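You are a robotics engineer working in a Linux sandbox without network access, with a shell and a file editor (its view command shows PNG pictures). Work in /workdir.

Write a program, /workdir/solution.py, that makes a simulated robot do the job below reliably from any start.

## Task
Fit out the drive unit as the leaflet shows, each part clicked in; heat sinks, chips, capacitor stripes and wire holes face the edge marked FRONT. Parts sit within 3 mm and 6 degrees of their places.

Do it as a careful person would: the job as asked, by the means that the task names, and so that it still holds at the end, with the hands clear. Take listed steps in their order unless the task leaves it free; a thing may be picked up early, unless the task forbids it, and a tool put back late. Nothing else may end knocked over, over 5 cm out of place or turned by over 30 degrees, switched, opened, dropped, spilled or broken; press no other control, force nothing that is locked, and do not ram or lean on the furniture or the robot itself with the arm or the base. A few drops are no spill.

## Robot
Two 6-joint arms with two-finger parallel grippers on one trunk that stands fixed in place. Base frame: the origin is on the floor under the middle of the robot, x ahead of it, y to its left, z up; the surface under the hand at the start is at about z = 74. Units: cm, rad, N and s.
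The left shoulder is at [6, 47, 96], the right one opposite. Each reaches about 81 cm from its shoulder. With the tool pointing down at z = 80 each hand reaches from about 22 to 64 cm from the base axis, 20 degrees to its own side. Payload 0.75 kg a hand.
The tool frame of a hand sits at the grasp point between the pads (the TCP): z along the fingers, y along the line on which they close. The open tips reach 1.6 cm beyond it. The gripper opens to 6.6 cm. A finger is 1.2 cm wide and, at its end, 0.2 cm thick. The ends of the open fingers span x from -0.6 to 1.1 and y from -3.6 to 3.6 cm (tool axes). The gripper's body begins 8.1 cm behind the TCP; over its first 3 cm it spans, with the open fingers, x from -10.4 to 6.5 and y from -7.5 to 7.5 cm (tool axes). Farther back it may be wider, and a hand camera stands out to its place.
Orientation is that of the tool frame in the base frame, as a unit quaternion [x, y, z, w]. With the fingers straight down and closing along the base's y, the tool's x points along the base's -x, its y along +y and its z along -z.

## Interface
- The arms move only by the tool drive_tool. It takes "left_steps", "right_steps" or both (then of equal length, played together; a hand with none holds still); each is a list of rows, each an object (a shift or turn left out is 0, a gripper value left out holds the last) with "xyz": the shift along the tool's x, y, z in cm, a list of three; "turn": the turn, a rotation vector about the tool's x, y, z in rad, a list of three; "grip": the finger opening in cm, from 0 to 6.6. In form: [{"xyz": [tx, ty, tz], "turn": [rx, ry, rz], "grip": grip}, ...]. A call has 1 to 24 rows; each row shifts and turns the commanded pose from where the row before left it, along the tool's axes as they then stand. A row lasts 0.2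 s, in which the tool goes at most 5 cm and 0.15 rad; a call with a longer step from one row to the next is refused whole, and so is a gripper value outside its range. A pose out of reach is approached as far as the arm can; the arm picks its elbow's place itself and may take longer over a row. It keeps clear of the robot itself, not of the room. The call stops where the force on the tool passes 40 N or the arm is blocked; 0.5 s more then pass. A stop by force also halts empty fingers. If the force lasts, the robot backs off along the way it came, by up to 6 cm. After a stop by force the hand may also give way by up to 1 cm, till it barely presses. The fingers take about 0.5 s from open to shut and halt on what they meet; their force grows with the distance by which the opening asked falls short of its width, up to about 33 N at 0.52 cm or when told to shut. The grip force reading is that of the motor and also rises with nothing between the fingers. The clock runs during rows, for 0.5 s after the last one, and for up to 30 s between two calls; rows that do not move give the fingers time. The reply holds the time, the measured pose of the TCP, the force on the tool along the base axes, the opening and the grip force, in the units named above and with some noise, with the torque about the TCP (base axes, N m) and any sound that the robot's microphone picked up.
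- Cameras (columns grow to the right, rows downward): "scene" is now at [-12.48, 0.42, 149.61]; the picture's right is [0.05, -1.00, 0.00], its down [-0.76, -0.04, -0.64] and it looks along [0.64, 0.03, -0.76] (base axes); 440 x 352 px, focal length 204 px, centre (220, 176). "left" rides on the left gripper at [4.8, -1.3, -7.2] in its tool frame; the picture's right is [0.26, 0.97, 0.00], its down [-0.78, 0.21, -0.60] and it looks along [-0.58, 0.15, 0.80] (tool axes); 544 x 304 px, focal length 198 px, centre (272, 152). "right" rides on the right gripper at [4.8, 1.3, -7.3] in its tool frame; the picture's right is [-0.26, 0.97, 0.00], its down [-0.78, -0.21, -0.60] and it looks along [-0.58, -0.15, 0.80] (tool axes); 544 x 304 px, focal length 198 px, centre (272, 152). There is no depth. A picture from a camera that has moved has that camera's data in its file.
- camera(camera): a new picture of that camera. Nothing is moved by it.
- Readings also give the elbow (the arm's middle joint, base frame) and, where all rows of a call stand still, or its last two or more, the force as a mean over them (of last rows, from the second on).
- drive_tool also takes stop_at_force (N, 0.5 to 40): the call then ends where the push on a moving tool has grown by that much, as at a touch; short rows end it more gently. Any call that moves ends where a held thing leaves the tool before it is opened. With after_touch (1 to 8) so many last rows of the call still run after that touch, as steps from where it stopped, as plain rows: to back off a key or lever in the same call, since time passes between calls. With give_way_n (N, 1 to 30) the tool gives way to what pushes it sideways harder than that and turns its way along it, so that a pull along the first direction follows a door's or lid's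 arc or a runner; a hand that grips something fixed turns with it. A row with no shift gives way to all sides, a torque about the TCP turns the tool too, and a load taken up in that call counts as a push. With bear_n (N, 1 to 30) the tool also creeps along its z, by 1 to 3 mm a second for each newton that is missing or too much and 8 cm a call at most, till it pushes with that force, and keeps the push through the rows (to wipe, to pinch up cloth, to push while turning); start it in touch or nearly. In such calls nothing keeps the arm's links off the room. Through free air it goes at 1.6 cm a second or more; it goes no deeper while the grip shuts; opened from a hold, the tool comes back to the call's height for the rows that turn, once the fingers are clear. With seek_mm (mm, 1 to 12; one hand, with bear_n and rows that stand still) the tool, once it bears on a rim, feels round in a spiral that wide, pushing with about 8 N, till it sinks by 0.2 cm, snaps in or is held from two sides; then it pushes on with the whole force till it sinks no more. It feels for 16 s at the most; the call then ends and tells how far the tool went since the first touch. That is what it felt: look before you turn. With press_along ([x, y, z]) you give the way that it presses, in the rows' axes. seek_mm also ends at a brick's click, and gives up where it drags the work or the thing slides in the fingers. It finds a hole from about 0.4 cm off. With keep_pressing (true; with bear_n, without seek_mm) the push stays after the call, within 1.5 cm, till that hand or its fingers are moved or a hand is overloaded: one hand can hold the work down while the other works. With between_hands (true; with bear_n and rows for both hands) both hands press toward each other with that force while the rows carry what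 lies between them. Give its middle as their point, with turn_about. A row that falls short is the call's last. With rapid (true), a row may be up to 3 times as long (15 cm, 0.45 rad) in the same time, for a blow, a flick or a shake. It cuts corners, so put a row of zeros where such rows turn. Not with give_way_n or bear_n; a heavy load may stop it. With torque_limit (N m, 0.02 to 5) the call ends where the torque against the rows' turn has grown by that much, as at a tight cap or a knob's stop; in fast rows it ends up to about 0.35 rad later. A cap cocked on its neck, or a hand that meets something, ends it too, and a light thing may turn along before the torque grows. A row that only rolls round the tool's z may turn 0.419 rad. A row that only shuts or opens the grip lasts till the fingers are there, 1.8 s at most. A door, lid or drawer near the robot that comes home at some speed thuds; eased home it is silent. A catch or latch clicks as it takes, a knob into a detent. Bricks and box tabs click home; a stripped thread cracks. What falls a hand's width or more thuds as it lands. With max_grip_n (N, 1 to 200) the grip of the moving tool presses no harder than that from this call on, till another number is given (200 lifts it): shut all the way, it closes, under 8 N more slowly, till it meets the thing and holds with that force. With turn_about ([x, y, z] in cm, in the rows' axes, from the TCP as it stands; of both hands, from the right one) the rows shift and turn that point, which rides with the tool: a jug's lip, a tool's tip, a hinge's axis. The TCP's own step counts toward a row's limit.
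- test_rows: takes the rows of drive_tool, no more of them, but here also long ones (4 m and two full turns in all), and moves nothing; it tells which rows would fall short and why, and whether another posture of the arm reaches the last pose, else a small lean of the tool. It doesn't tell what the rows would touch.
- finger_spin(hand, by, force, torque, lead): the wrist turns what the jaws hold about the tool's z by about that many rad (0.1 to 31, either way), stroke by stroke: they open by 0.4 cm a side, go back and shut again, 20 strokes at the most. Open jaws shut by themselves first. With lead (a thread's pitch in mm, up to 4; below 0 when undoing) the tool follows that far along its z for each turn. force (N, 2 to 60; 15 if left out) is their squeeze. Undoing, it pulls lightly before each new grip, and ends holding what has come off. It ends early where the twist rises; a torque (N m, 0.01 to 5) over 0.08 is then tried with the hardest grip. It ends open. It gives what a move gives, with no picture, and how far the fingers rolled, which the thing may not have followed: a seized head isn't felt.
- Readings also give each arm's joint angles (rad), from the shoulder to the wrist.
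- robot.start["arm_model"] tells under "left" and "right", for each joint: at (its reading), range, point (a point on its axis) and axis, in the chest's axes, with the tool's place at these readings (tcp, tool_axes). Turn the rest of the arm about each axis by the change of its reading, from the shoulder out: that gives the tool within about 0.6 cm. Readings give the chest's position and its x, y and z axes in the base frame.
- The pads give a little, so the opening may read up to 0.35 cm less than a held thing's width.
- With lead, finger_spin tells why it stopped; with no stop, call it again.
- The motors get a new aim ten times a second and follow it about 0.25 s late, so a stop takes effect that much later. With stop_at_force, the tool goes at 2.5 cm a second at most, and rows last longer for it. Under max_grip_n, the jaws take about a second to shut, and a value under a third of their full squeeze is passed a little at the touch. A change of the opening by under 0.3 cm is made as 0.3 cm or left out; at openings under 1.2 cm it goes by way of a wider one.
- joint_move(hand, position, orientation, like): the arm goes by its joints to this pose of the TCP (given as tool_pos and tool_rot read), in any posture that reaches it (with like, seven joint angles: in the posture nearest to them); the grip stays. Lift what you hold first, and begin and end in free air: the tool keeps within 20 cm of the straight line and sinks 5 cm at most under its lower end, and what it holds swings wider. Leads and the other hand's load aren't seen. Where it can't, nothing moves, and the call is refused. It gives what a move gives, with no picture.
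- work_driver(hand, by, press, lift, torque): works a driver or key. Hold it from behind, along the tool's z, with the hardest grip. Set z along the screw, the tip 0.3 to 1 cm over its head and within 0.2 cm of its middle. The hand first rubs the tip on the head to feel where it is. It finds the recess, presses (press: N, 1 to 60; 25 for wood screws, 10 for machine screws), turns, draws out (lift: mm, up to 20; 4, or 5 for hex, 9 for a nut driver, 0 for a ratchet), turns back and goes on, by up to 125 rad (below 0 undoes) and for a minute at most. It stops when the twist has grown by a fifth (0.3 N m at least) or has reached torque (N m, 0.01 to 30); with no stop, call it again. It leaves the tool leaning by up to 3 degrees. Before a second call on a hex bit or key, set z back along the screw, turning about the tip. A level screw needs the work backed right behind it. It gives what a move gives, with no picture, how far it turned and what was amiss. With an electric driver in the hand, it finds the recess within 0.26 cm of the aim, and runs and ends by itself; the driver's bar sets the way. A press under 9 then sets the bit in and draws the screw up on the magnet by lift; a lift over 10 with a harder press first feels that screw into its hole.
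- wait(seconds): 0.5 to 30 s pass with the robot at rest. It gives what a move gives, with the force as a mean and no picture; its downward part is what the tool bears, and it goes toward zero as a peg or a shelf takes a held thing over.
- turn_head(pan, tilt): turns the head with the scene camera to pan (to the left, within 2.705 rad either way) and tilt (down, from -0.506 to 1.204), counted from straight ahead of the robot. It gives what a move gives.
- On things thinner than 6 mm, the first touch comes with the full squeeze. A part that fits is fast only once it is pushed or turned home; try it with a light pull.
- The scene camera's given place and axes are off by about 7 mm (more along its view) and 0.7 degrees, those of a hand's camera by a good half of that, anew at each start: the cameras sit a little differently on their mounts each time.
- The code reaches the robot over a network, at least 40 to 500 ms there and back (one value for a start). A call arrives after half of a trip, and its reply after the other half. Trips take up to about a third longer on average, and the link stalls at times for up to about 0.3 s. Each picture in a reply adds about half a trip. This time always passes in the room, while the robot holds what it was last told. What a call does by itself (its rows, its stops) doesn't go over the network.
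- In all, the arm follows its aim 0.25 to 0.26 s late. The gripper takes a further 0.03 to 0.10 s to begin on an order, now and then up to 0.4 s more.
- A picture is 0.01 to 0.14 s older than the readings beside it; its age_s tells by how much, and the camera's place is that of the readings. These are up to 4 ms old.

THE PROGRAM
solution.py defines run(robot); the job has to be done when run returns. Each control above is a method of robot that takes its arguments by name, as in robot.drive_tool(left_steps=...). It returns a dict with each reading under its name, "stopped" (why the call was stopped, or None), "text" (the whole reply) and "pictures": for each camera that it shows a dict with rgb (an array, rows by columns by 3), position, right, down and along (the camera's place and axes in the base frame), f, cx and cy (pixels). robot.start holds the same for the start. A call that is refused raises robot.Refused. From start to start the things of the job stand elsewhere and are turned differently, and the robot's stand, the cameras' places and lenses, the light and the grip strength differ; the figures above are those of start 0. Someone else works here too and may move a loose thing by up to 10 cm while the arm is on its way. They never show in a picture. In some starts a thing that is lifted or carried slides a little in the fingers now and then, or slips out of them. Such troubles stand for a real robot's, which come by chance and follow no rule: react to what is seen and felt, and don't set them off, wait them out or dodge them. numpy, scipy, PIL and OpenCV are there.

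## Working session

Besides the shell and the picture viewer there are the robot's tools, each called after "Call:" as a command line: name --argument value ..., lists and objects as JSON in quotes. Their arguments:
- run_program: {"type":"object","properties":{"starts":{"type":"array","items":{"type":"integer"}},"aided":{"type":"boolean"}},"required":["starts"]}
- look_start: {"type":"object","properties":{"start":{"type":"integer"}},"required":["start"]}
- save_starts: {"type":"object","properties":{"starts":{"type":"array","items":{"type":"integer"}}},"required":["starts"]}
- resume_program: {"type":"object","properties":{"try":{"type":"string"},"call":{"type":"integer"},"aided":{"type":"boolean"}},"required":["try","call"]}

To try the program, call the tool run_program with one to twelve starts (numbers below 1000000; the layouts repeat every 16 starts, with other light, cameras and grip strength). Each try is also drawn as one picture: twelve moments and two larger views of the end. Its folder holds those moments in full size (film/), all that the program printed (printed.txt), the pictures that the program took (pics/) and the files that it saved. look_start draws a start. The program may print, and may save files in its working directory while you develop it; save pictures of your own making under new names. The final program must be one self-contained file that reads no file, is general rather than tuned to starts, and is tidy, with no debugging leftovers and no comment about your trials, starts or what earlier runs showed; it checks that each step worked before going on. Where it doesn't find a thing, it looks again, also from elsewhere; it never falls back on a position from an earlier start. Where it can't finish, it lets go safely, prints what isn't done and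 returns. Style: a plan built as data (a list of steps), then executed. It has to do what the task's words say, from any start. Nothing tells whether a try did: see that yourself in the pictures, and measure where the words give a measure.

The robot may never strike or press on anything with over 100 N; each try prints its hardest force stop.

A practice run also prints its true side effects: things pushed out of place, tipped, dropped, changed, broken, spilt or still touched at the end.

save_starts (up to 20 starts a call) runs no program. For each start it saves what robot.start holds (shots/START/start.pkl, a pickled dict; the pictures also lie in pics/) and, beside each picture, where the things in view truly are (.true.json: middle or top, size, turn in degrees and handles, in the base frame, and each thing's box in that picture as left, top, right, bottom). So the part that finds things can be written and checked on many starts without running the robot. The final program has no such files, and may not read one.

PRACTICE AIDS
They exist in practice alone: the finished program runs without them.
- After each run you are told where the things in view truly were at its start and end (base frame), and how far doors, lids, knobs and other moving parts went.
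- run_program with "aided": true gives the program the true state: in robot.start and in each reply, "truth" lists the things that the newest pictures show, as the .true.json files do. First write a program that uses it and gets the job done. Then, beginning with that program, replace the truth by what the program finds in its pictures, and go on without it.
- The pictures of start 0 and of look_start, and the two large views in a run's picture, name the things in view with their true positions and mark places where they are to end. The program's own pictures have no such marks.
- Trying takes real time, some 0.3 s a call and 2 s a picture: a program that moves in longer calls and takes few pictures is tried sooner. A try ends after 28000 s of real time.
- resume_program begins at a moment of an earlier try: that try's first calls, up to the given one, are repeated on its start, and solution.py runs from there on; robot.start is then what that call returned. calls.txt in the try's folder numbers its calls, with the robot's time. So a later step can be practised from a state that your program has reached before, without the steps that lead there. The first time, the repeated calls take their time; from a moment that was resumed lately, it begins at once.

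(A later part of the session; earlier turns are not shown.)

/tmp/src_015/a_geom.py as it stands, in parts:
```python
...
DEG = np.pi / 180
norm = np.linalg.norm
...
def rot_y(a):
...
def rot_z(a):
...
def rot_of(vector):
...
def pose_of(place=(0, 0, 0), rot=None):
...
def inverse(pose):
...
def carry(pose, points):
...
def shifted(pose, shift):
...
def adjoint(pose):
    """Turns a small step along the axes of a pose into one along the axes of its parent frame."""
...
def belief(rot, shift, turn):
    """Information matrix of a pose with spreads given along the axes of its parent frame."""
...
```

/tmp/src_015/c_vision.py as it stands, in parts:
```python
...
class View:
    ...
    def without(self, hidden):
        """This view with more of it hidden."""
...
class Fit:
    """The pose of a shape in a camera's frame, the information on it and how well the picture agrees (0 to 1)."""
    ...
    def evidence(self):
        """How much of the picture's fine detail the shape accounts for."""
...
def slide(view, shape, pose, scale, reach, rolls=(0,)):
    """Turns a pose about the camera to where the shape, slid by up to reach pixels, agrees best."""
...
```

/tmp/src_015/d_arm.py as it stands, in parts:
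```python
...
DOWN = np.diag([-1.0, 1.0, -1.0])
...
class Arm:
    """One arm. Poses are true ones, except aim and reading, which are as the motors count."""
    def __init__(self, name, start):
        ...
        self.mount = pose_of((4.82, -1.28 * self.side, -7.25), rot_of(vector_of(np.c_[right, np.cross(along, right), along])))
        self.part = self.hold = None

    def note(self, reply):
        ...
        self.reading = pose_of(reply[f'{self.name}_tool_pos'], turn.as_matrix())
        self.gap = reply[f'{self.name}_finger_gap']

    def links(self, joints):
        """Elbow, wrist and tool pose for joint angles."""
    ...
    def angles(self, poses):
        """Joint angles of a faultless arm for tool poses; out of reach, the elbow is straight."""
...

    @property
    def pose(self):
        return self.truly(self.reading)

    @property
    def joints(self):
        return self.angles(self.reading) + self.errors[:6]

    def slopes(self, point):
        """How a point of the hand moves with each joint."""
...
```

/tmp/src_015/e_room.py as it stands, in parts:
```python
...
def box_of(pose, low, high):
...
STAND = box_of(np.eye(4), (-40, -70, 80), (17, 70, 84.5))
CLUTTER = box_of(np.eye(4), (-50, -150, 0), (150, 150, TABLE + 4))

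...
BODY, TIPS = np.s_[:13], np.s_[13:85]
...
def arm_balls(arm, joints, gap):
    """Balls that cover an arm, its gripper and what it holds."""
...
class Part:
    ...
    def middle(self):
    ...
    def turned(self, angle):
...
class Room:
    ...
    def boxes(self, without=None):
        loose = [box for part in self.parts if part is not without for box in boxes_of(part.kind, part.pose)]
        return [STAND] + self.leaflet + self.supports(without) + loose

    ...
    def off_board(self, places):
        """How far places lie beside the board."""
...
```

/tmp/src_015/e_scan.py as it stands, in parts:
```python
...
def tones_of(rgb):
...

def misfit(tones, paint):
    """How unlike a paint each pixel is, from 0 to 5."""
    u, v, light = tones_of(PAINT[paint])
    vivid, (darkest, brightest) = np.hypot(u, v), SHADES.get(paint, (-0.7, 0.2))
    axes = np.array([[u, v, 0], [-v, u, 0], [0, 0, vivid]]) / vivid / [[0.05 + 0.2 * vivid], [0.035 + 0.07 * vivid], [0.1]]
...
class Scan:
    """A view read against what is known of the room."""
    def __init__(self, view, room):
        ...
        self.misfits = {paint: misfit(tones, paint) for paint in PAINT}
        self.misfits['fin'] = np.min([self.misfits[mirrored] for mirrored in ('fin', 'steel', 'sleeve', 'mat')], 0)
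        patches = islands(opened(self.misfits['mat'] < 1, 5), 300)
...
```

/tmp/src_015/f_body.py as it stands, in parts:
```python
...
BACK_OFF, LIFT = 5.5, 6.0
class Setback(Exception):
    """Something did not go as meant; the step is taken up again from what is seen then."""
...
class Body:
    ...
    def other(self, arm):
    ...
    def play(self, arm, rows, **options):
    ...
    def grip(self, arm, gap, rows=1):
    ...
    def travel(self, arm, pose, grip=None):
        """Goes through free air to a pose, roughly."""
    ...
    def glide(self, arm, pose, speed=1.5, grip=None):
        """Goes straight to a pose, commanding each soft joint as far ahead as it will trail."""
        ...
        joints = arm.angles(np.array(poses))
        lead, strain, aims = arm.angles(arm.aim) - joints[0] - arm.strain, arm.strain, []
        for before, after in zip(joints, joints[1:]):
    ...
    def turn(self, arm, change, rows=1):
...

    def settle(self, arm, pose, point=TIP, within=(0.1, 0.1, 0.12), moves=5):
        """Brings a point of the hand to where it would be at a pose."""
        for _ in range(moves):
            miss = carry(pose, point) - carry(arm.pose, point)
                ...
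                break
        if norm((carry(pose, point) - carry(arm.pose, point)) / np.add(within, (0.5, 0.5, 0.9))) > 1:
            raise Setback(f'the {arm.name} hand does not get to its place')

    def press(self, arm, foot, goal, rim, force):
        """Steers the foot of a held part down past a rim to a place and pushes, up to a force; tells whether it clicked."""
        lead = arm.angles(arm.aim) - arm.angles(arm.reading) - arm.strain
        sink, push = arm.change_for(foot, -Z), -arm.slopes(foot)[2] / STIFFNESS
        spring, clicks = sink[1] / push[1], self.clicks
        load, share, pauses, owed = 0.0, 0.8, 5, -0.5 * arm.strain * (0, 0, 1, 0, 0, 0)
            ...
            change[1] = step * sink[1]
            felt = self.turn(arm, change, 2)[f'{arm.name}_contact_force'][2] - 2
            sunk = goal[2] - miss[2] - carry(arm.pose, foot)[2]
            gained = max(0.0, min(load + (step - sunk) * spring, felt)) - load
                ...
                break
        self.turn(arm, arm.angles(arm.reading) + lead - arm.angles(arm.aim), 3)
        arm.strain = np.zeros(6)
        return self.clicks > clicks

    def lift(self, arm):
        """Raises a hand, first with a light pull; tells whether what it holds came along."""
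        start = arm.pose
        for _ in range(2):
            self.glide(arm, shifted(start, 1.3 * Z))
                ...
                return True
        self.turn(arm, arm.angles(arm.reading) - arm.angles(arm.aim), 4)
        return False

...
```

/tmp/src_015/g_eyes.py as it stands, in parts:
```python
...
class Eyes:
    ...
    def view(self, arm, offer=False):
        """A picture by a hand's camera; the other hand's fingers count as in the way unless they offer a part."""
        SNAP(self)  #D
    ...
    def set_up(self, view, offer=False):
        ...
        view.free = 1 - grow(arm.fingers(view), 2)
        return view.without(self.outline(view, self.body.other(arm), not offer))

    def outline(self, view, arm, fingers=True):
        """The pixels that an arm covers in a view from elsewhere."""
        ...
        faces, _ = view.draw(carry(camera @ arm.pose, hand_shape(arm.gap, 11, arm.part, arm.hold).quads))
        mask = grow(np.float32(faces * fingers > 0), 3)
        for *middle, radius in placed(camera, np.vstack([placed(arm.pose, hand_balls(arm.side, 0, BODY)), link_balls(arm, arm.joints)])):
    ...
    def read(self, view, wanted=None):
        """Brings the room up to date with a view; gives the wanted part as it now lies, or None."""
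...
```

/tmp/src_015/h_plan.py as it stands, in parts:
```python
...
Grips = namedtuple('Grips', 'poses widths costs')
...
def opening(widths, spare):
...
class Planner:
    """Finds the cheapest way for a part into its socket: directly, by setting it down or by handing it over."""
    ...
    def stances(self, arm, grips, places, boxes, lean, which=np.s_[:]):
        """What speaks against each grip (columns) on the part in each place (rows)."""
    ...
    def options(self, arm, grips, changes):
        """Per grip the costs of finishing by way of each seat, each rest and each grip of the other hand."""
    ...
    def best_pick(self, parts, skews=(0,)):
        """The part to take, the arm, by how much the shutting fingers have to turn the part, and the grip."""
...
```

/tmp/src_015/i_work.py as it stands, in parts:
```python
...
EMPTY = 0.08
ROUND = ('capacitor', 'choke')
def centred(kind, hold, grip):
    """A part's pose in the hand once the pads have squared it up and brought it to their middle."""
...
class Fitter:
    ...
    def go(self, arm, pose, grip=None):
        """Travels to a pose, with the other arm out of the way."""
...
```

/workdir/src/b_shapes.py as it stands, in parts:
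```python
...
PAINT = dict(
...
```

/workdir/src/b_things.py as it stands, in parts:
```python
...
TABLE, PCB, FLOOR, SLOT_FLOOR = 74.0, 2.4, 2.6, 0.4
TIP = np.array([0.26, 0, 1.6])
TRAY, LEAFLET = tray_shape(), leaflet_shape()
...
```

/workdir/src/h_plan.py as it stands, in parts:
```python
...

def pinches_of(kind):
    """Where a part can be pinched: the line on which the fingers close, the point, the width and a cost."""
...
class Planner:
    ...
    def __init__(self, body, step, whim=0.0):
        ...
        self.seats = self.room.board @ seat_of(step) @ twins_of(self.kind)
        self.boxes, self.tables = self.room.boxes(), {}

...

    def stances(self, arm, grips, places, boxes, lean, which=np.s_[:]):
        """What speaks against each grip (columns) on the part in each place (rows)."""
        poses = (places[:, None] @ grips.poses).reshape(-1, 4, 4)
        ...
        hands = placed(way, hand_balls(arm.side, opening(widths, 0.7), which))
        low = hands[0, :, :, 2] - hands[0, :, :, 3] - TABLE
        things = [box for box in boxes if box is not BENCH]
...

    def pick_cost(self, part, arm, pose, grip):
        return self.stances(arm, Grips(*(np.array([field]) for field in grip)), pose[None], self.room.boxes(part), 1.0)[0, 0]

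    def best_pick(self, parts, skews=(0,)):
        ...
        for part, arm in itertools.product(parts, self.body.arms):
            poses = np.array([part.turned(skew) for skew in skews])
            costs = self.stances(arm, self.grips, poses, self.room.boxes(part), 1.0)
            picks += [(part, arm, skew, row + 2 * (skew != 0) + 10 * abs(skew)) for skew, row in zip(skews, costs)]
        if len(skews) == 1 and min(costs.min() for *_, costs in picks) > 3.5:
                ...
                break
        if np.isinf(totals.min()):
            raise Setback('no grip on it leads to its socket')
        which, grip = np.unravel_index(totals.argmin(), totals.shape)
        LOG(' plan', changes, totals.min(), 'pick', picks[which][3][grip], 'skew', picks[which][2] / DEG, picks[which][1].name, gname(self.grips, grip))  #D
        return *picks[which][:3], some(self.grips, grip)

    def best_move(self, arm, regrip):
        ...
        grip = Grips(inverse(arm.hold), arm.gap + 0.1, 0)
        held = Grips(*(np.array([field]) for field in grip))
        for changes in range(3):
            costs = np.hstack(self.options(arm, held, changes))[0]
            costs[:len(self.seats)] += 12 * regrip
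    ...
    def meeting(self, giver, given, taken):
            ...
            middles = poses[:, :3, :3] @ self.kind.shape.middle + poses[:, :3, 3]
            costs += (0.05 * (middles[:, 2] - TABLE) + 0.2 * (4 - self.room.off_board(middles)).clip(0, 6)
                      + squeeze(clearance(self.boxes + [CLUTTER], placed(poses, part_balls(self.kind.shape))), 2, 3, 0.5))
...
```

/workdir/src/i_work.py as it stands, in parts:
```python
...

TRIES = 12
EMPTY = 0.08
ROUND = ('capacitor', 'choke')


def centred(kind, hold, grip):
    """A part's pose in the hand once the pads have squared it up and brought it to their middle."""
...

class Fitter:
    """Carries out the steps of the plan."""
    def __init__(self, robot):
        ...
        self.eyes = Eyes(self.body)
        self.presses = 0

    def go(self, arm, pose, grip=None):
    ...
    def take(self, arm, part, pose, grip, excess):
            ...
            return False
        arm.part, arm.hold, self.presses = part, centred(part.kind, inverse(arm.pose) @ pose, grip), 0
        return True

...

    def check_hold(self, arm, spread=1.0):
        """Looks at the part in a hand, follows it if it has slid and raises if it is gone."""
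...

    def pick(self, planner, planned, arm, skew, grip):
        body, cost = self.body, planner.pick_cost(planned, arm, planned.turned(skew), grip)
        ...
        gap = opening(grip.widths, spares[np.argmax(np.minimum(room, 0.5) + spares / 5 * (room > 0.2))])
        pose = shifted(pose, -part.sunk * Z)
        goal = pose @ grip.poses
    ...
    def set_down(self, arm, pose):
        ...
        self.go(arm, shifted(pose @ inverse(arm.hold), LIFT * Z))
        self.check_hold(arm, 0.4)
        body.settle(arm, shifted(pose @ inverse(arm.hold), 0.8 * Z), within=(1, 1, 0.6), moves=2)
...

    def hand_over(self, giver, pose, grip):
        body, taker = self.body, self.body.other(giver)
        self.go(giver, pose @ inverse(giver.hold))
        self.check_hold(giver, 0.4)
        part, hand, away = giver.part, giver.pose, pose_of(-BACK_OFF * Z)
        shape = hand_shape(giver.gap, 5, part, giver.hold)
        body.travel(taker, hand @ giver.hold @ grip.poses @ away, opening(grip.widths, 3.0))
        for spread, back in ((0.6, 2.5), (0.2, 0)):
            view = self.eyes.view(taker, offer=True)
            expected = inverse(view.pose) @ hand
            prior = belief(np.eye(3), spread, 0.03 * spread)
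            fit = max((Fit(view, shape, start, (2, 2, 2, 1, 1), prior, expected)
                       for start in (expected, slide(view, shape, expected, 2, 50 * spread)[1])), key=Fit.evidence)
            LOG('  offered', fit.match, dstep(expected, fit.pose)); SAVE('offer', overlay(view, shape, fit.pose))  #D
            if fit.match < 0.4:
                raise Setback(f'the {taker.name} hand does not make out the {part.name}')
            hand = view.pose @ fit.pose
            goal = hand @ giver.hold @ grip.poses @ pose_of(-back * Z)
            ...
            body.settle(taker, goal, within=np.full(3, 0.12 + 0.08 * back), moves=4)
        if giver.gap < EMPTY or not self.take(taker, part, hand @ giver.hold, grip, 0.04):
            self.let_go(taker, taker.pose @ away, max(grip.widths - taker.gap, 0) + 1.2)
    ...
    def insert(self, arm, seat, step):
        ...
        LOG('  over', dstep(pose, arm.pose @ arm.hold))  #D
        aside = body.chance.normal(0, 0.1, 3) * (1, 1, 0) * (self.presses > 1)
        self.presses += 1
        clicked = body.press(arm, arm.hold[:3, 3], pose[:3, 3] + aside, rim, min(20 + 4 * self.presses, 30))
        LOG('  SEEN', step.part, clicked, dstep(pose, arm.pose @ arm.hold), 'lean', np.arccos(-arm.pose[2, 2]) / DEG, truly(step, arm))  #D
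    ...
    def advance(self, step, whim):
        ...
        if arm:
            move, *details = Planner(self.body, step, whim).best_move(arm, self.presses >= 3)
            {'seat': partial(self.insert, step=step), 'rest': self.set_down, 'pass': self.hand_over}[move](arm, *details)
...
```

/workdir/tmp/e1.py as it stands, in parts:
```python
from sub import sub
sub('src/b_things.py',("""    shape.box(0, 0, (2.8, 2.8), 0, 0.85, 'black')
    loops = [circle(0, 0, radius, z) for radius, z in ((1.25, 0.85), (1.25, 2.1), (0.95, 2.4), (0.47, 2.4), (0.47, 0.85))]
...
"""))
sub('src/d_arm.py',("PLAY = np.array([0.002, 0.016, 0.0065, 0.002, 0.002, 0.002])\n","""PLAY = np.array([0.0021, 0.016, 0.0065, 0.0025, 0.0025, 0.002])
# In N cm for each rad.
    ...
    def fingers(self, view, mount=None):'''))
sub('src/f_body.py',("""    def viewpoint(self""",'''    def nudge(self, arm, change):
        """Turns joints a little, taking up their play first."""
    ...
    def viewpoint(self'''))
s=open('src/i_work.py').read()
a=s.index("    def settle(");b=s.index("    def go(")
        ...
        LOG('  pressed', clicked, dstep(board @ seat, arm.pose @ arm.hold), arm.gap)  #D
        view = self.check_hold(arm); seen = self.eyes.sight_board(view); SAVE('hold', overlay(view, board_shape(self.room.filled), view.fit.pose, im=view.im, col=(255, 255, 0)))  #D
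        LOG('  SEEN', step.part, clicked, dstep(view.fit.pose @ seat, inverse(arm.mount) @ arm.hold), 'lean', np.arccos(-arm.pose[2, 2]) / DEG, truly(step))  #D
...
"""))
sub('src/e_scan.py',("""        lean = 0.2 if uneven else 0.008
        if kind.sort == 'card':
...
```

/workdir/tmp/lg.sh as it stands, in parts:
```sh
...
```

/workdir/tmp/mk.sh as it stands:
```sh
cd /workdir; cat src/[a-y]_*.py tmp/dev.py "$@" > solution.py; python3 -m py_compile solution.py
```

```bash
cd /workdir && cat > tmp/c4.py <<'E'
exec(open('/workdir/tmp/lib.py').read())
quiet(True)
old=Scan.refine
def refine(s,part,odds=1.,reach=0):
    p=old(s,part,odds,reach)
    if p.match>.6 and 'fuse' in p.name:print('    ',p.name,p.middle,'%.2f %.2f %d'%(p.match,p.gain,p.score),reach)
    return p
Scan.refine=refine
for n in (636,641,649,674):
    F=restore('015_start10',n);v=F.eyes.view(F.arm)
    p=[p for p in F.room.parts if p.name=='blue fuse'][0];print(n,p.middle,[t['centre'] for t in REC.truth if t['name']=='blue fuse'])
    F.eyes.read(v,p)
E
python3 tmp/c4.py; cat tmp/raw.py; python3 tmp/raw.py 015_start10 636,641,649,674 4 2 200,30,350,180
```

```text
636 [30.07 32.63 74.43] [[33.2, 39.0, 74.4]]
  tray 0.97 [ 0.16 -0.13 -0.07 -0.    0.96  0.18]
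  wanted None
  gone []
     blue fuse [33.17 38.56 74.67] 0.94 4.27 10348 0
  blob [32.73 38.45 75.5 ] ('blue fuse', array([33.17, 38.56, 74.67]), 'up', array([-0.,  1., -0.]), 0.94, 4.3, 1)
641 [33.26 38.66 74.43] [[34.1, 40.8, 74.4]]
  tray 0.94 [ 0.2   0.15  0.86  0.31 -2.38  0.32]
     blue fuse [34.24 40.71 74.62] 0.92 3.73 18316 14
     blue fuse [33.22 39.44 74.56] 0.85 -1.93 0 14
  wanted None
  gone []
649 [33.69 40.6  75.45] [[34.1, 40.8, 74.4]]
  wanted None
  gone []
674 [34.35 40.66 74.45] [[34.0, 40.7, 74.4]]
     blue fuse [34.13 40.73 74.43] 0.91 0.29 0 14
  wanted None
  gone []
  blob [32.97 41.03 75.5 ] None
# raw.py run n1,n2 cols scale crop -> tmp/a.png
import sys,pickle
sys.path.insert(0,'/workdir/tmp')
from mont import mont
a=sys.argv
F=[]
for run,ns in zip(a[1].split('/'),a[2].split('/')):
    f=open(f'/workdir/runs/{run}/rec.pkl','rb');R=[]
    while True:
        try:R.append(pickle.load(f))
        except Exception:break
    F+=[(255*(list(R[int(n)][2]['pictures'].values())[0]['rgb']/255.)**.75).astype('uint8') for n in ns.split(',')]
mont(F,'/workdir/tmp/a.png',int(a[3]) if len(a)>3 else 2,float(a[4]) if len(a)>4 else 1.4,tuple(map(int,a[5].split(','))) if len(a)>5 else None)
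```

View /workdir/tmp/a.png

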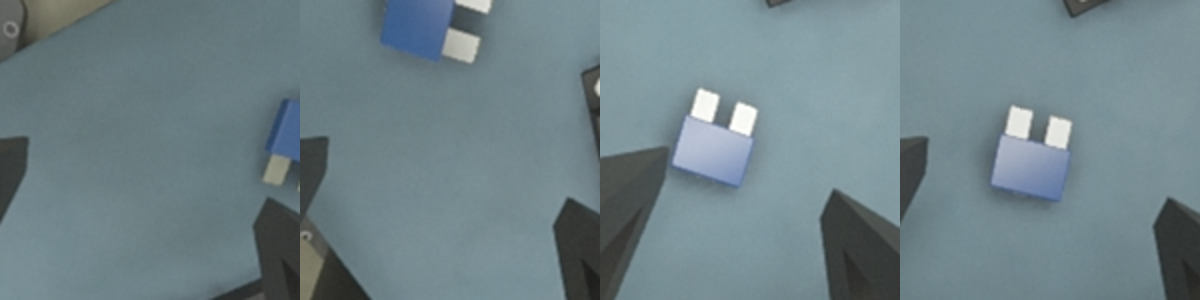

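```bash
cd /workdir && PYTHONPATH=tmp python3 - <<'E'
from sub import *
sub('src/e_scan.py',('''def misfit(tones, paint):
    """How unlike a paint each pixel is, from 0 to 5."""
    u, v, light = tones_of(PAINT[paint])
''','''def misfit(tones, paint, glare=0):
    """How unlike a paint, with this much of a lamp mirrored in it, each pixel is, from 0 to 5."""
    u, v, light = tones_of(np.hypot(PAINT[paint], glare * np.array(PAINT['white'])))
'''),
("""        self.misfits['fin'] =""","""        for paint, glare in itertools.product(('blue', 'red', 'yellow', 'orange', 'green', 'steel'), (0.4, 0.62)):
            self.misfits[paint] = np.minimum(self.misfits[paint], misfit(tones, paint, glare) + 0.7)
        self.misfits['fin'] ="""))
E
python3 tmp/c4.py | uniq; cat tmp/t5.py | head -30; python3 tmp/raw.py 015_start4 467,473 2 1.3; sh tmp/lg.sh 015_start4 465 474
```

```text
636 [30.07 32.63 74.43] [[33.2, 39.0, 74.4]]
  tray 0.97 [ 0.16 -0.13 -0.07 -0.    0.96  0.18]
  wanted None
  gone []
     blue fuse [33.17 38.56 74.67] 0.94 4.30 10381 0
  blob [32.73 38.45 75.5 ] ('blue fuse', array([33.17, 38.56, 74.67]), 'up', array([-0.,  1., -0.]), 0.94, 4.3, 1)
641 [33.26 38.66 74.43] [[34.1, 40.8, 74.4]]
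  tray 0.94 [ 0.2   0.15  0.86  0.31 -2.38  0.32]
     blue fuse [34.24 40.71 74.62] 0.92 4.08 19097 14
     blue fuse [33.22 39.44 74.56] 0.85 -1.67 0 14
  wanted None
  gone []
649 [33.69 40.6  75.45] [[34.1, 40.8, 74.4]]
     blue fuse [34.27 40.94 74.31] 0.93 2.14 10964 0
  wanted ('blue fuse', 0.93, 2.1, array([ 1.15, -0.48, -0.27,  3.39, -3.56, 89.87]), 1)
  gone []
674 [34.35 40.66 74.45] [[34.0, 40.7, 74.4]]
     blue fuse [34.13 40.73 74.43] 0.91 2.72 10805 0
     blue fuse [34.13 40.73 74.43] 0.91 2.72 12090 14
  wanted ('blue fuse', 0.91, 2.7, array([ 0.07, -0.04,  0.21, -0.74,  0.32, -0.94]), 1)
  gone []
exec(open('/workdir/tmp/lib.py').read())
ims=[];N=0;bad=0;T0=time.process_time();rows=[]
for s in (SUR if len(sys.argv)<2 else map(int,sys.argv[1].split(','))):
    b,t,V=survey(s);R=Room();R.board=b;R.tray=shifted(t,(.3,0,0));TH={}
    for v in V:
        for x in v.truth:TH[x['name'],tuple(x['centre'])]=x
    for x in TH.values():
        if x['name']=='leaflet':R.leaflet=[box_of(pose_of((*x['centre'][:2],74),rot_z((x['yaw']+90)*DEG))@pose_of((-9.65,0,0),rot_y(25*DEG)),(-.7,-22,-3),(20,22,30))]
    for i,v in enumerate(V[1:]):
        sc=Scan(v,R)
        for bl in sc.blobs():
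            d=bl.place-v.pose[:3,3]
            if not bl.whole or norm(d)>24 or -d[2]/norm(d)<.7:continue
            F=sc.recognise(bl.names,bl.pixel);x=min(TH.values(),key=lambda x:norm(x['centre']-bl.place))
            if not F:print(s,i,'none',bl.names,x['name']);continue
            p=F[0][1];yaw=(np.arctan2(p.pose[1,0],p.pose[0,0])/DEG-x['yaw']+180/p.kind.turns)%(360/p.kind.turns)-180/p.kind.turns;tilt=np.arccos(p.pose[2,2])/DEG
            e=carry(p.pose,p.shape.middle)-x['centre'];N+=1
            riv=[f[0] for f in F[1:] if f[1].name!=p.name or min(apart(f[1].pose@pose_of(rot=rot_z(2*np.pi*k/p.kind.turns)),p.pose)[1] for k in range(4))>.2]
            ok=p.name==tname(x['name']) and norm(e)<.8 and abs(tilt-x['tilt'])<6 and (x['tilt']>10 or abs(yaw)<4)
            rows.append((p.kind.sort,ok,p.gain,p.match,yaw*(x['tilt']<10),*e,riv[0]/F[0][0] if riv else 0))
            if not ok:
                bad+=1;print(len(ims),s,i,p.name,'|',x['name'],e,'yaw %.1f tilt %.0f/%d gain %.1f match %.2f'%(yaw,tilt,x['tilt'],p.gain,p.match),np.round([F[0][0]]+riv[:1]))
                ims.append(cv2.getRectSubPix(overlay(v,p.shape,inverse(v.pose)@p.pose),(220,220),tuple(bl.pixel*2)))
print(N,bad,time.process_time()-T0)
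for k in sorted({r[0] for r in rows}):
    a=np.array([r[2:] for r in rows if r[0]==k and r[1]])
    if len(a):print(k,len(a),'gain',a[:,0].min().round(1),a[:,0].mean().round(1),'match',a[:,1].min().round(2),a[:,1].mean().round(2),'mean',a[:,2:6].mean(0),'sd',a[:,2:6].std(0),'rival',np.sort(a[:,6])[-3:])
if ims:mont(ims[:32],'tmp/a.png',8,1)
465 649 plan 1 7.85 pick 5.94 skew 18.0 right close[0.7 -0.7 0. ] along[0.27 0.27 -0.92] tip[0.1 0.1 1.3]
467 651 board 0.67 4.9 [-0.07 0.04 0.07 0.11 0.46 -0.28]
467 651 wanted None
467 651 SETBACK the choke is not where it was
468 653 look at [61.95 -13.04 75.12] 0
470 655 board 0.67 2.03 [-0.05 0.08 0.02 0.1 -0.1 -0.12]
470 655 blob [58.18 -15.33 83.1 ] None
470 655 look at [61.49 -6.8 75.5 ] 0
473 667 board 0.64 2.95 [-0.06 -0.07 -0. -0.23 0.27 -0.15]
473 667 blob [61.62 -6.39 75.5 ] ('choke', ([61.73, -6.05, 74.87]), 'up', ([0., 0., 1.]), 0.8, 2.9, 1)
473 667 SETBACK no grip on it leads to its socket
473 667 SETBACK no grip on it leads to its socket
473 667 SETBACK no grip on it leads to its socket
473 667 SETBACK no grip on it leads to its socket
```

View /workdir/tmp/a.png

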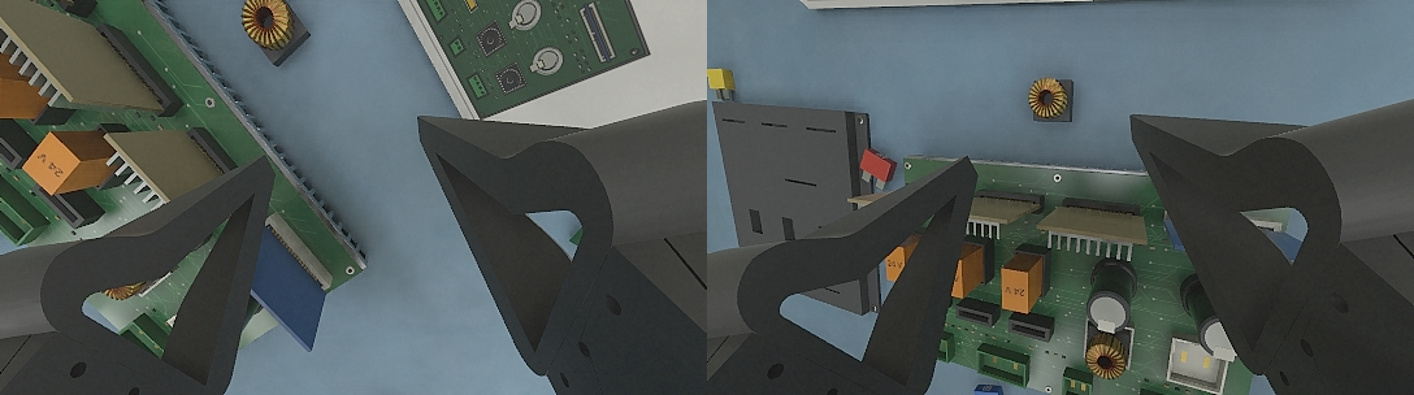

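```bash
cd /workdir && cat > tmp/c5.py <<'E'
exec(open('/workdir/tmp/lib.py').read())
quiet()
F=restore('015_start4',473);v=F.eyes.view(F.arm);F.eyes.read(v)
P=[p for p in F.room.parts if p.name=='choke'];print(P[0].middle)
hb=hand_balls
F.room.parts=P
p0=P[0].pose.copy()
pl=Planner(F.body,PLAN[10])
for trim in (0,.5,1.,1.4):
    def hand_balls(side,gaps,which=np.s_[:]):
        b=hb(side,gaps,which);b[...,3]-=trim*(b[...,3]>2);return b
    print('trim',trim)
    for x in (66,64,62,60,58):
        row=[]
        for y in range(-14,15,4):
            P[0].pose=shifted(p0,(x-p0[0,3],y-p0[1,3],0))
            poses=np.array([P[0].turned(s*DEG) for s in (-18,-9,0,9,18)])
            row.append(min(pl.stances(a,pl.grips,poses,F.room.boxes(P[0]),1.).min() for a in F.body.arms) if F.room.off_board(P[0].middle)>1.5 else -1)
        print(x,np.round(row,1))
E
python3 tmp/c5.py
```

```text
[61.72 -6.05 75.1 ]
trim 0
66 [0.9 1.4 inf inf inf 1.9 0.8 0.5]
64 [0.7 3.8 inf inf inf 1.1 0.6 0.3]
62 [0.7 4.6 inf inf 5.4 0.6 0.4 0.3]
60 [1.2 2.7 inf inf 4.7 0.8 0.3 0.5]
58 [-1.  -1.  -1.  -1.  -1.  -1.   0.2  3.3]
trim 0.5
66 [0.7 1.4 inf inf inf 1.7 0.8 0.5]
64 [0.5 1.4 inf inf inf 1.1 0.6 0.3]
62 [0.6 1.8 inf inf 4.6 0.6 0.4 0.3]
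60 [0.7 2.1 inf 5.3 4.7 0.8 0.3 0.5]
58 [-1.  -1.  -1.  -1.  -1.  -1.   0.2  3.3]
trim 1.0
66 [0.6 1.2 inf inf inf 1.6 0.8 0.5]
64 [0.5 1.1 4.6 inf inf 1.  0.6 0.3]
62 [0.6 1.1 3.3 5.7 2.4 0.6 0.4 0.3]
60 [0.7 2.1 inf 5.3 4.7 0.8 0.3 0.5]
58 [-1.  -1.  -1.  -1.  -1.  -1.   0.2  3.3]
trim 1.4
66 [0.6 1.2 inf inf inf 1.3 0.8 0.5]
64 [0.5 1.1 2.3 inf inf 1.  0.6 0.3]
62 [0.4 1.  3.  5.7 1.9 0.6 0.4 0.3]
60 [0.7 2.1 inf 5.3 4.7 0.8 0.3 0.5]
58 [-1.  -1.  -1.  -1.  -1.  -1.   0.2  3.3]
```

```bash
cd /workdir && grep -h -E "robot's body|out of reach" runs/01[1-5]*/log.txt | cut -c1-260; grep -l -E "robot's body" runs/01[1-5]*/log.txt; grep -h "meeting" runs/015*/log.txt | cut -d' ' -f4- | tr '\n' ';'; cat > tmp/c6.py <<'E'
exec(open('/workdir/tmp/lib.py').read())
quiet()
for d in sorted(glob.glob('runs/015_*')):
    R=load(d[5:]);A=[Arm(n,R[0][2]) for n in('left','right')];best=[]
    for n,r in enumerate(R):
        if 'left_tool_pos' not in r[2]:continue
        for a in A:
            a.note(r[2]);e,w,p=a.links(a.angles(a.reading));b=arm_balls(a,a.angles(a.reading),a.gap);b=b[np.abs(b[:,1])<25]
            if len(b):
                k=np.argmin(b[:,0]-b[:,3]);best.append((b[k,0]-b[k,3],n,a.name,b[k]))
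            if "robot's body" in r[2]['text'] and a.name+'_steps' in r[1]:print(d,n,a.name,'elbow',e,'wrist',w,'tcp',p[:3,3],'x',p[:3,0],a.angles(a.reading))
    print(d,sorted(best,key=lambda x:x[0])[0])
E
python3 tmp/c6.py
```

```text
190 391    << ["left hand out of reach, approached as far as the arm can: row 1 (row 1: the arm would meet the robot's body; short by 0.8 cm and 0.14 rad)"]
191 391 SETBACK out of reach for the right arm
194 399 SETBACK out of reach for the right arm
450 997    << ['right hand out of reach, approached as far as the arm can: row 2 (row 2: joint 2 at its end (1 is at the shoulder); short by 0.3 cm and 0.0 rad)']
454 1018    << ['right hand out of reach, approached as far as the arm can: row 2 (row 2: joint 2 at its end (1 is at the shoulder); short by 0.0 cm and 0.0 rad)', 'the right tool went since the first touch: [-0.19, -0.28, -0.08]']
502 1012    << ["right hand out of reach, approached as far as the arm can: row 3 (row 3: the arm would meet the robot's body; short by 0.5 cm and 0.0 rad)"]
503 1013    << ["right hand out of reach, approached as far as the arm can: row 3 (row 3: the arm would meet the robot's body; short by 0.5 cm and 0.0 rad)"]
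504 1015    << ["right hand out of reach, approached as far as the arm can: row 3 (row 3: the arm would meet the robot's body; short by 0.5 cm and 0.0 rad)"]
505 1016    << ["right hand out of reach, approached as far as the arm can: row 3 (row 3: the arm would meet the robot's body; short by 0.5 cm and 0.0 rad)"]
506 1017    << ["right hand out of reach, approached as far as the arm can: row 3 (row 3: the arm would meet the robot's body; short by 0.5 cm and 0.0 rad)"]
528 702    << ['right hand out of reach, approached as far as the arm can: row 1 (row 1: joint 2 at its end (1 is at the shoulder); short by 0.4 cm and 0.017 rad)']
112 167    << ["right hand out of reach, approached as far as the arm can: row 8 (row 8: the arm would meet the robot's body; short by 1.1 cm and 0.017 rad)"]
runs/011_start1/log.txt
runs/011_start12/log.txt
runs/015_start8/log.txt
meeting 0.8 [35.3  13.64 85.82];meeting 0.82 [34.27 12.95 84.  ];meeting 0.94 [33.06 12.65 85.31];meeting 0.83 [23.2   6.98 81.78];meeting 0.85 [23.17 -1.89 81.63];meeting 1.31 [ 29.76 -19.83  90.69];meeting 1.53 [32.44 16.88 87.97];meeting 1.33 [32.5  16.87 88.78];meeting 0.94 [25.44  4.46 84.48];meeting 0.86 [33.73 12.86 86.9 ];meeting 0.91 [29.5  14.42 86.89];meeting 0.8 [27.45 18.13 83.07];meeting 0.91 [37.59 12.08 85.59];meeting 0.82 [28.05 12.65 86.09];meeting 0.87 [28.8   0.71 82.88];meeting 0.89 [30.15 -4.91 82.78];meeting 0.82 [ 29.79 -14.01  86.95];meeting 0.86 [31.61 -7.3  83.21];meeting 1.5 [35.6  11.51 91.33];meeting 0.85 [32.25 12.11 86.81];meeting 0.92 [33.96 16.34 85.27];meeting 0.88 [45.2   9.24 84.33];meeting 0.76 [46.67  3.51 82.22];meeting 1.49 [46.61 -5.62 89.57];meeting 1.49 [45.27 -6.56 88.99];meeting 0.73 [45.1  10.21 82.03];meeting 0.83 [43.32  7.46 84.59];meeting 1.62 [ 29.26 -18.92  91.72];meeting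 1.38 [ 22.1  -17.5   90.63];meeting 1.56 [36.79  1.89 89.05];meeting 1.52 [ 29.42 -19.44  92.34];meeting 1.53 [41.22  1.93 89.51];meeting 1.48 [ 28.57 -18.32  91.13];meeting 1.51 [ 30.1  -21.9   93.15];meeting 0.62 [35.06  9.28 81.24];meeting 0.83 [35.9   5.03 83.76];meeting 0.78 [30.11  7.16 82.3 ];meeting 0.81 [29.75 11.45 83.29];meeting 0.85 [41.01  8.24 84.3 ];meeting 0.76 [36.49 12.1  84.97];runs/015_start1 (np.float64(5.349997960331461), 472, 'right', array([ 10.85, -23.62, 115.12,   5.5 ]))
runs/015_start10 (np.float64(1.2286919613479026), 312, 'right', array([  5.13,   2.81, 100.51,   3.9 ]))
runs/015_start11 (np.float64(1.0774778338593656), 756, 'right', array([  6.58, -22.32, 114.07,   5.5 ]))
runs/015_start4 (np.float64(2.6692675413364917), 489, 'left', array([  8.17,  24.71, 116.85,   5.5 ]))
runs/015_start7 (np.float64(7.786863257963539), 738, 'right', array([ 13.29, -21.96, 112.  ,   5.5 ]))
runs/015_start8 112 right elbow [-16.98 -46.59 116.19] wrist [ 13.01 -47.13 116.61] tcp [ 12.05 -51.84  97.2 ] x [-0.99  0.12  0.02] [-0.02 -0.85  2.41 -0.24  1.63  0.09]
runs/015_start8 (np.float64(-7.382711179645957), 125, 'left', array([ -1.88,  -2.29, 100.81,   5.5 ]))
```

```bash
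cd /workdir && PYTHONPATH=tmp python3 - <<'E'
from sub import *
sub('src/b_things.py',("TIP = np.array([0.26, 0, 1.6])","TIP, PADS = np.array([0.26, 0, 1.6]), np.array([0.26, 0, 1.1])"))
sub('src/d_arm.py',
("        self.part = self.hold = None\n","        self.part = self.hold = self.pinch = None\n"),
("        self.gap = reply[f'{self.name}_finger_gap']\n","        self.gap, self.push = reply[f'{self.name}_finger_gap'], reply[f'{self.name}_contact_force'][2]\n"),
("    def slopes(self, point):",'''    @property
    def lead(self):
        """How far the joints are commanded ahead of their readings, beyond their play."""
        return self.angles(self.aim) - self.angles(self.reading) - self.strain

    def slopes(self, point):'''))
sub('src/e_room.py',
("CLUTTER =","POSTS = [box_of(pose_of((x, y, 0)), (-6, -6, 80), (6, 6, top)) for x, y, top in ((6, 47, 100), (6, -47, 100), (-12, 0, 155))]\nCLUTTER ="),
("return [STAND] + self.leaflet","return [STAND] + POSTS + self.leaflet"))
sub('src/f_body.py',
("lead, strain, aims = arm.angles(arm.aim) - joints[0] - arm.strain, arm.strain, []","lead, strain, aims = arm.lead, arm.strain, []"),
('''        """Brings a point of the hand to where it would be at a pose."""
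''','''        """Brings a point of the hand to where it would be at a pose, or as low as it gets without pushing."""
        lead, free = arm.lead, max(arm.push, 2.5)
'''),
("""            else:
                break
        if norm((carry""","""            else:
                break
            above = (carry(arm.pose, point) - carry(pose, point))[2]
            if arm.push > free + 4.5:
                LOG('  touch', arm.push, above)  #D
                self.relax(arm, lead)
                pose = shifted(pose, np.clip(above + 0.08, 0.08, 0.8) * Z)
        if norm((carry"""),
("    def settle(",'''    def relax(self, arm, lead):
        """Stops pushing, given the lead that the arm had in free air."""
        self.turn(arm, arm.angles(arm.reading) + lead - arm.angles(arm.aim), 3)
        arm.strain = np.zeros(6)

    def settle('''),
("        lead = arm.angles(arm.aim) - arm.angles(arm.reading) - arm.strain\n",""),
("spring, clicks = sink[1] / push[1], self.clicks","lead, spring, clicks = arm.lead, sink[1] / push[1], self.clicks"),
("""            felt = self.turn(arm, change, 2)[f'{arm.name}_contact_force'][2] - 2
            sunk = goal[2] - miss[2] - carry(arm.pose, foot)[2]""","""            self.turn(arm, change, 2)
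            felt, sunk = arm.push - 2, goal[2] - miss[2] - carry(arm.pose, foot)[2]"""),
("""        self.turn(arm, arm.angles(arm.reading) + lead - arm.angles(arm.aim), 3)
        arm.strain = np.zeros(6)
        return self.clicks""","""        self.relax(arm, lead)
        return self.clicks"""),
("        start = arm.pose\n        for _ in range(2):","        start, lead = arm.pose, arm.lead\n        for _ in range(2):"),
("        self.turn(arm, arm.angles(arm.reading) - arm.angles(arm.aim), 4)\n","        self.relax(arm, lead)\n"))
sub('src/g_eyes.py',
("""the other hand's fingers count as in the way unless they offer a part.""","""the other arm counts as in the way unless it offers a part."""),
("return view.without(self.outline(view, self.body.other(arm), not offer))","return view if offer else view.without(self.outline(view, self.body.other(arm)))"),
("def outline(self, view, arm, fingers=True)","def outline(self, view, arm)"),("faces * fingers > 0","faces > 0"))
sub('src/h_plan.py',
("self.boxes, self.tables = self.room.boxes(), {}","self.boxes, self.tables, self.trim = self.room.boxes(), {}, 0.0"),
("lean, which=np.s_[:]):\n        \"\"\"What speaks against each grip (columns) on the part in each place (rows).","lean, which=np.s_[:], trim=0.0):\n        \"\"\"What speaks against each grip (columns) on the part in each place (rows); trim cuts the gripper's margin."),
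("        low = hands[0, :, :, 2]","        hands[:, :, BODY, 3] -= trim\n        low = hands[0, :, :, 2]"),
("""    def pick_cost(self, part, arm, pose, grip):
        return self.stances(arm, Grips(*(np.array([field]) for field in grip)), pose[None], self.room.boxes(part), 1.0)[0, 0]
""","""    def picking(self, part, arm, poses, grips):
        return self.stances(arm, grips, poses, self.room.boxes(part), 1.0, trim=self.trim)

    def pick_cost(self, part, arm, pose, grip):
        return self.picking(part, arm, pose[None], alone(grip))[0, 0]
"""),
("""            poses = np.array([part.turned(skew) for skew in skews])
            costs = self.stances(arm, self.grips, poses, self.room.boxes(part), 1.0)
""","""            costs = self.picking(part, arm, np.array([part.turned(skew) for skew in skews]), self.grips)
"""),
("""        if np.isinf(totals.min()):
            raise Setback('no grip on it leads to its socket')
""","""        if np.isinf(totals.min()):
            if self.trim > 1:
                raise Setback(f'no grip leads from the {parts[0].name} to its socket')
            self.trim += 0.7
            return self.best_pick(parts, skews)
"""),
("""        held = Grips(*(np.array([field]) for field in grip))
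""",""),("self.options(arm, held, changes)","self.options(arm, alone(grip), changes)"),
("def pinches_of","def alone(grip):\n    return Grips(*(np.array([field]) for field in grip))\n\n\ndef pinches_of"),
("costs += (0.05 * (middles[:, 2] - TABLE) + 0.2","costs += (0.05 * (middles[:, 2] - TABLE) + 0.06 * (30 - middles[:, 0]).clip(0)\n                      + 0.2"))

between('src/i_work.py','def centred','class Fitter','''def centred(kind, hold, pinch):
    """A part's pose in the hand once the pads have squared it up and brought it to their middle."""
    line = hold[:3, :3] @ pinch[:3, 1]
    if kind.sort in ROUND and abs(pinch[2, 1]) < 0.5:
        line = Y - hold[1, 2] * hold[:3, 2]
    point = carry(hold @ pinch, PADS)
    return pose_of(point * (1, 0, 1), rot_of(np.cross(line, Y))) @ pose_of(-point) @ hold


def fit_held(arm, view, leeway, slides=((0, 0, 0),)):
    """The best fit of the part in a hand, starting from each of these slides (x, z, swivel) between the pads."""
    part, pads = arm.part, inverse(arm.mount) @ pose_of(PADS)
    lie = pose_of(-PADS) @ centred(part.kind, arm.hold, arm.pinch)
    rolls, back = part.kind.sort in ROUND, adjoint(inverse(lie))
    doubt = back @ np.diag((0.1 * leeway, 0.04, 0.1 * leeway, 0.01, (0.07 if rolls else 0.03) * leeway, 0.01)) ** 2 @ back.T
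    doubt[5, 5] += rolls * (0.03 * leeway) ** 2
    fit = partial(Fit, view, part.shape, prior=np.linalg.inv(doubt), expected=pads @ lie)
    rough = sorted((fit(pads @ pose_of((x, 0, z), rot_y(swivel)) @ lie, (2, 2)) for x, z, swivel in slides), key=Fit.evidence)
    return max((fit(each.pose, (2, 2, 1, 1)) for each in rough[-1 - len(rough) // 25:]), key=Fit.evidence)


def has_slid(shape, firm, loose, odds):
    """Whether a loose fit puts a part elsewhere than a firm one does, and is that much better."""
    moved = np.abs(carry(firm.pose, shape.corners) - carry(loose.pose, shape.corners)).max()
    LOG('  hold', 'firm', firm.match, round(firm.evidence()), 'loose', loose.match, round(loose.evidence()), dstep(firm.pose, loose.pose))  #D
    return moved > 0.22 and loose.evidence() > odds * max(firm.evidence(), 0) + 50


def fit_offered(giver, view, pose, leeway):
    """The fit of a part that the other hand holds out near a pose; its distance is better known than seen."""
    shape, expected = giver.part.shape, inverse(view.pose) @ pose
    sight, about = shape.middle - inverse(expected)[:3, 3], adjoint(pose_of(-shape.middle))
    prior = belief(np.eye(3), leeway, 0.02 * leeway)
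    prior[:3, :3] += np.outer(sight, sight) / (0.07 * norm(sight)) ** 2
    hand = slide(view, hand_shape(giver.gap, 3, giver.part, giver.hold), expected @ inverse(giver.hold), 2, 50 * leeway)[1]
    starts = (expected, hand @ giver.hold, slide(view, shape, expected, 2, 50 * leeway)[1])
    return max((Fit(view, shape, start, (2, 2, 2, 1, 1, 1), about.T @ prior @ about, expected) for start in starts), key=Fit.evidence)


''')
between('src/i_work.py','    def check_hold','    def pick','''    def view_held(self, arm):
        if arm.gap < EMPTY:
            raise Setback(f'the {arm.part.name} left the fingers')
        return self.eyes.view(arm)

    def check_hold(self, arm, leeway=0.4):
        """Takes a picture and corrects the pose of the part in a hand by it; raises if the part seems to have slid."""
        view, up = self.view_held(arm), arm.pose[2, :3]
        firm = fit_held(arm, view, leeway)
        loose = fit_held(arm, view, 4, [(-up[0] * by, -up[2] * by, 0) for by in (0, 0.35, 0.7, 1.05)])
        view.im = overlay(view, arm.part.shape, firm.pose); SAVE('hold', view.im)  #D
        if has_slid(arm.part.shape, firm, loose, 1.1 + 0.4 * self.inspections):
            self.unsure = True
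            raise Setback(f'the {arm.part.name} may have slid')
        arm.hold = arm.mount @ firm.pose
        return view

    def inspect(self, arm):
        """Finds how a part lies in the hand, from two pictures over the bare mat laid on each other."""
        views = []
        for spin in (-0.25, 0.25):
            self.body.travel(arm, pose_of((33, 46 * arm.side, 94), rot_z(spin) @ DOWN))
            views.append(self.view_held(arm))
        view = views[1]
        view.rgb = cv2.addWeighted(views[0].rgb, 0.5, view.rgb, 0.5, 0)
        firm, loose = fit_held(arm, view, 1), fit_held(arm, view, 4, SLIDES)
        old = arm.hold  #D
        arm.hold = arm.mount @ (loose if has_slid(arm.part.shape, firm, loose, 1.07) else firm).pose
        LOG('  INSPECTED', dstep(old, arm.hold)); SAVE('hold', overlay(view, arm.part.shape, inverse(arm.mount) @ arm.hold))  #D
        self.unsure, self.inspections = False, self.inspections + 1

''')
between('src/i_work.py','    def hand_over','        if giver.gap < EMPTY','''    def hand_over(self, giver, pose, grip):
        body, taker, part, away = self.body, self.body.other(giver), giver.part, pose_of(-BACK_OFF * Z)
        self.go(giver, pose @ inverse(giver.hold))
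        self.check_hold(giver)
        pose = giver.pose @ giver.hold
        body.travel(taker, pose @ grip.poses @ away, opening(grip.widths, 3.0))
        for leeway, back in ((0.6, 2.5), (0.3, 0)):
            view = self.eyes.view(taker, offer=True)
            fit = fit_offered(giver, view, pose, leeway)
            LOG('  offered', fit.match, dstep(pose, view.pose @ fit.pose)); SAVE('offer', overlay(view, part.shape, fit.pose))  #D
            if fit.match < 0.35:
                raise Setback(f'the {taker.name} hand does not make out the {part.name}')
            pose = view.pose @ fit.pose
            goal = pose @ grip.poses @ pose_of(-back * Z)
            body.glide(taker, goal, grip=opening(grip.widths, 1.3))
            body.settle(taker, goal, within=np.full(3, 0.12 + 0.08 * back), moves=4)
''')
sub('src/i_work.py',
("ROUND = ('capacitor', 'choke')\n","ROUND = ('capacitor', 'choke')\nSLIDES = list(itertools.product(np.linspace(-1.05, 1.05, 7), np.linspace(-1.5, 1.5, 6), np.linspace(-0.26, 0.26, 5)))\n"),
("        self.presses = 0\n","        self.presses, self.inspections, self.unsure = 0, 0, False\n"),
("        arm.part, arm.hold, self.presses = part, centred(part.kind, inverse(arm.pose) @ pose, grip), 0\n",
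 "        arm.part, arm.pinch, arm.hold = part, grip.poses, centred(part.kind, inverse(arm.pose) @ pose, grip.poses)\n        self.presses, self.inspections, self.unsure = 0, 0, False\n"),
("self.take(taker, part, hand @ giver.hold, grip, 0.04)","self.take(taker, part, pose, grip, 0.1)"),
("shifted(pose, -part.sunk * Z)","shifted(pose, -0.8 * part.sunk * Z)"),
("self.check_hold(arm, 0.4)","self.check_hold(arm)"),
("""        aside = body.chance.normal(0, 0.1, 3) * (1, 1, 0) * (self.presses > 1)
        self.presses += 1
""","""        # The camera judges worst how far the part lies along the pads, so later presses try to both sides.
        aside = np.cross(arm.pose[:3, 1], Z) * (0, 0, -0.25, 0.25)[self.presses % 4]
        self.presses, self.inspections, self.unsure = self.presses + 1, 0, True
"""),
("min(20 + 4 * self.presses, 30)","min(21 + 3 * self.presses, 28)"),
("""        if arm:
            move""","""        if arm and self.unsure:
            self.inspect(arm)
        elif arm:
            move"""),
("self.presses >= 3","self.presses >= 4"),("TRIES = 12","TRIES = 16"))
sub('tmp/dev.py',("TRIES=6","TRIES=10"))
E
sh tmp/mk.sh; python3 -c "import solution"
```

```text
(no output)
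```

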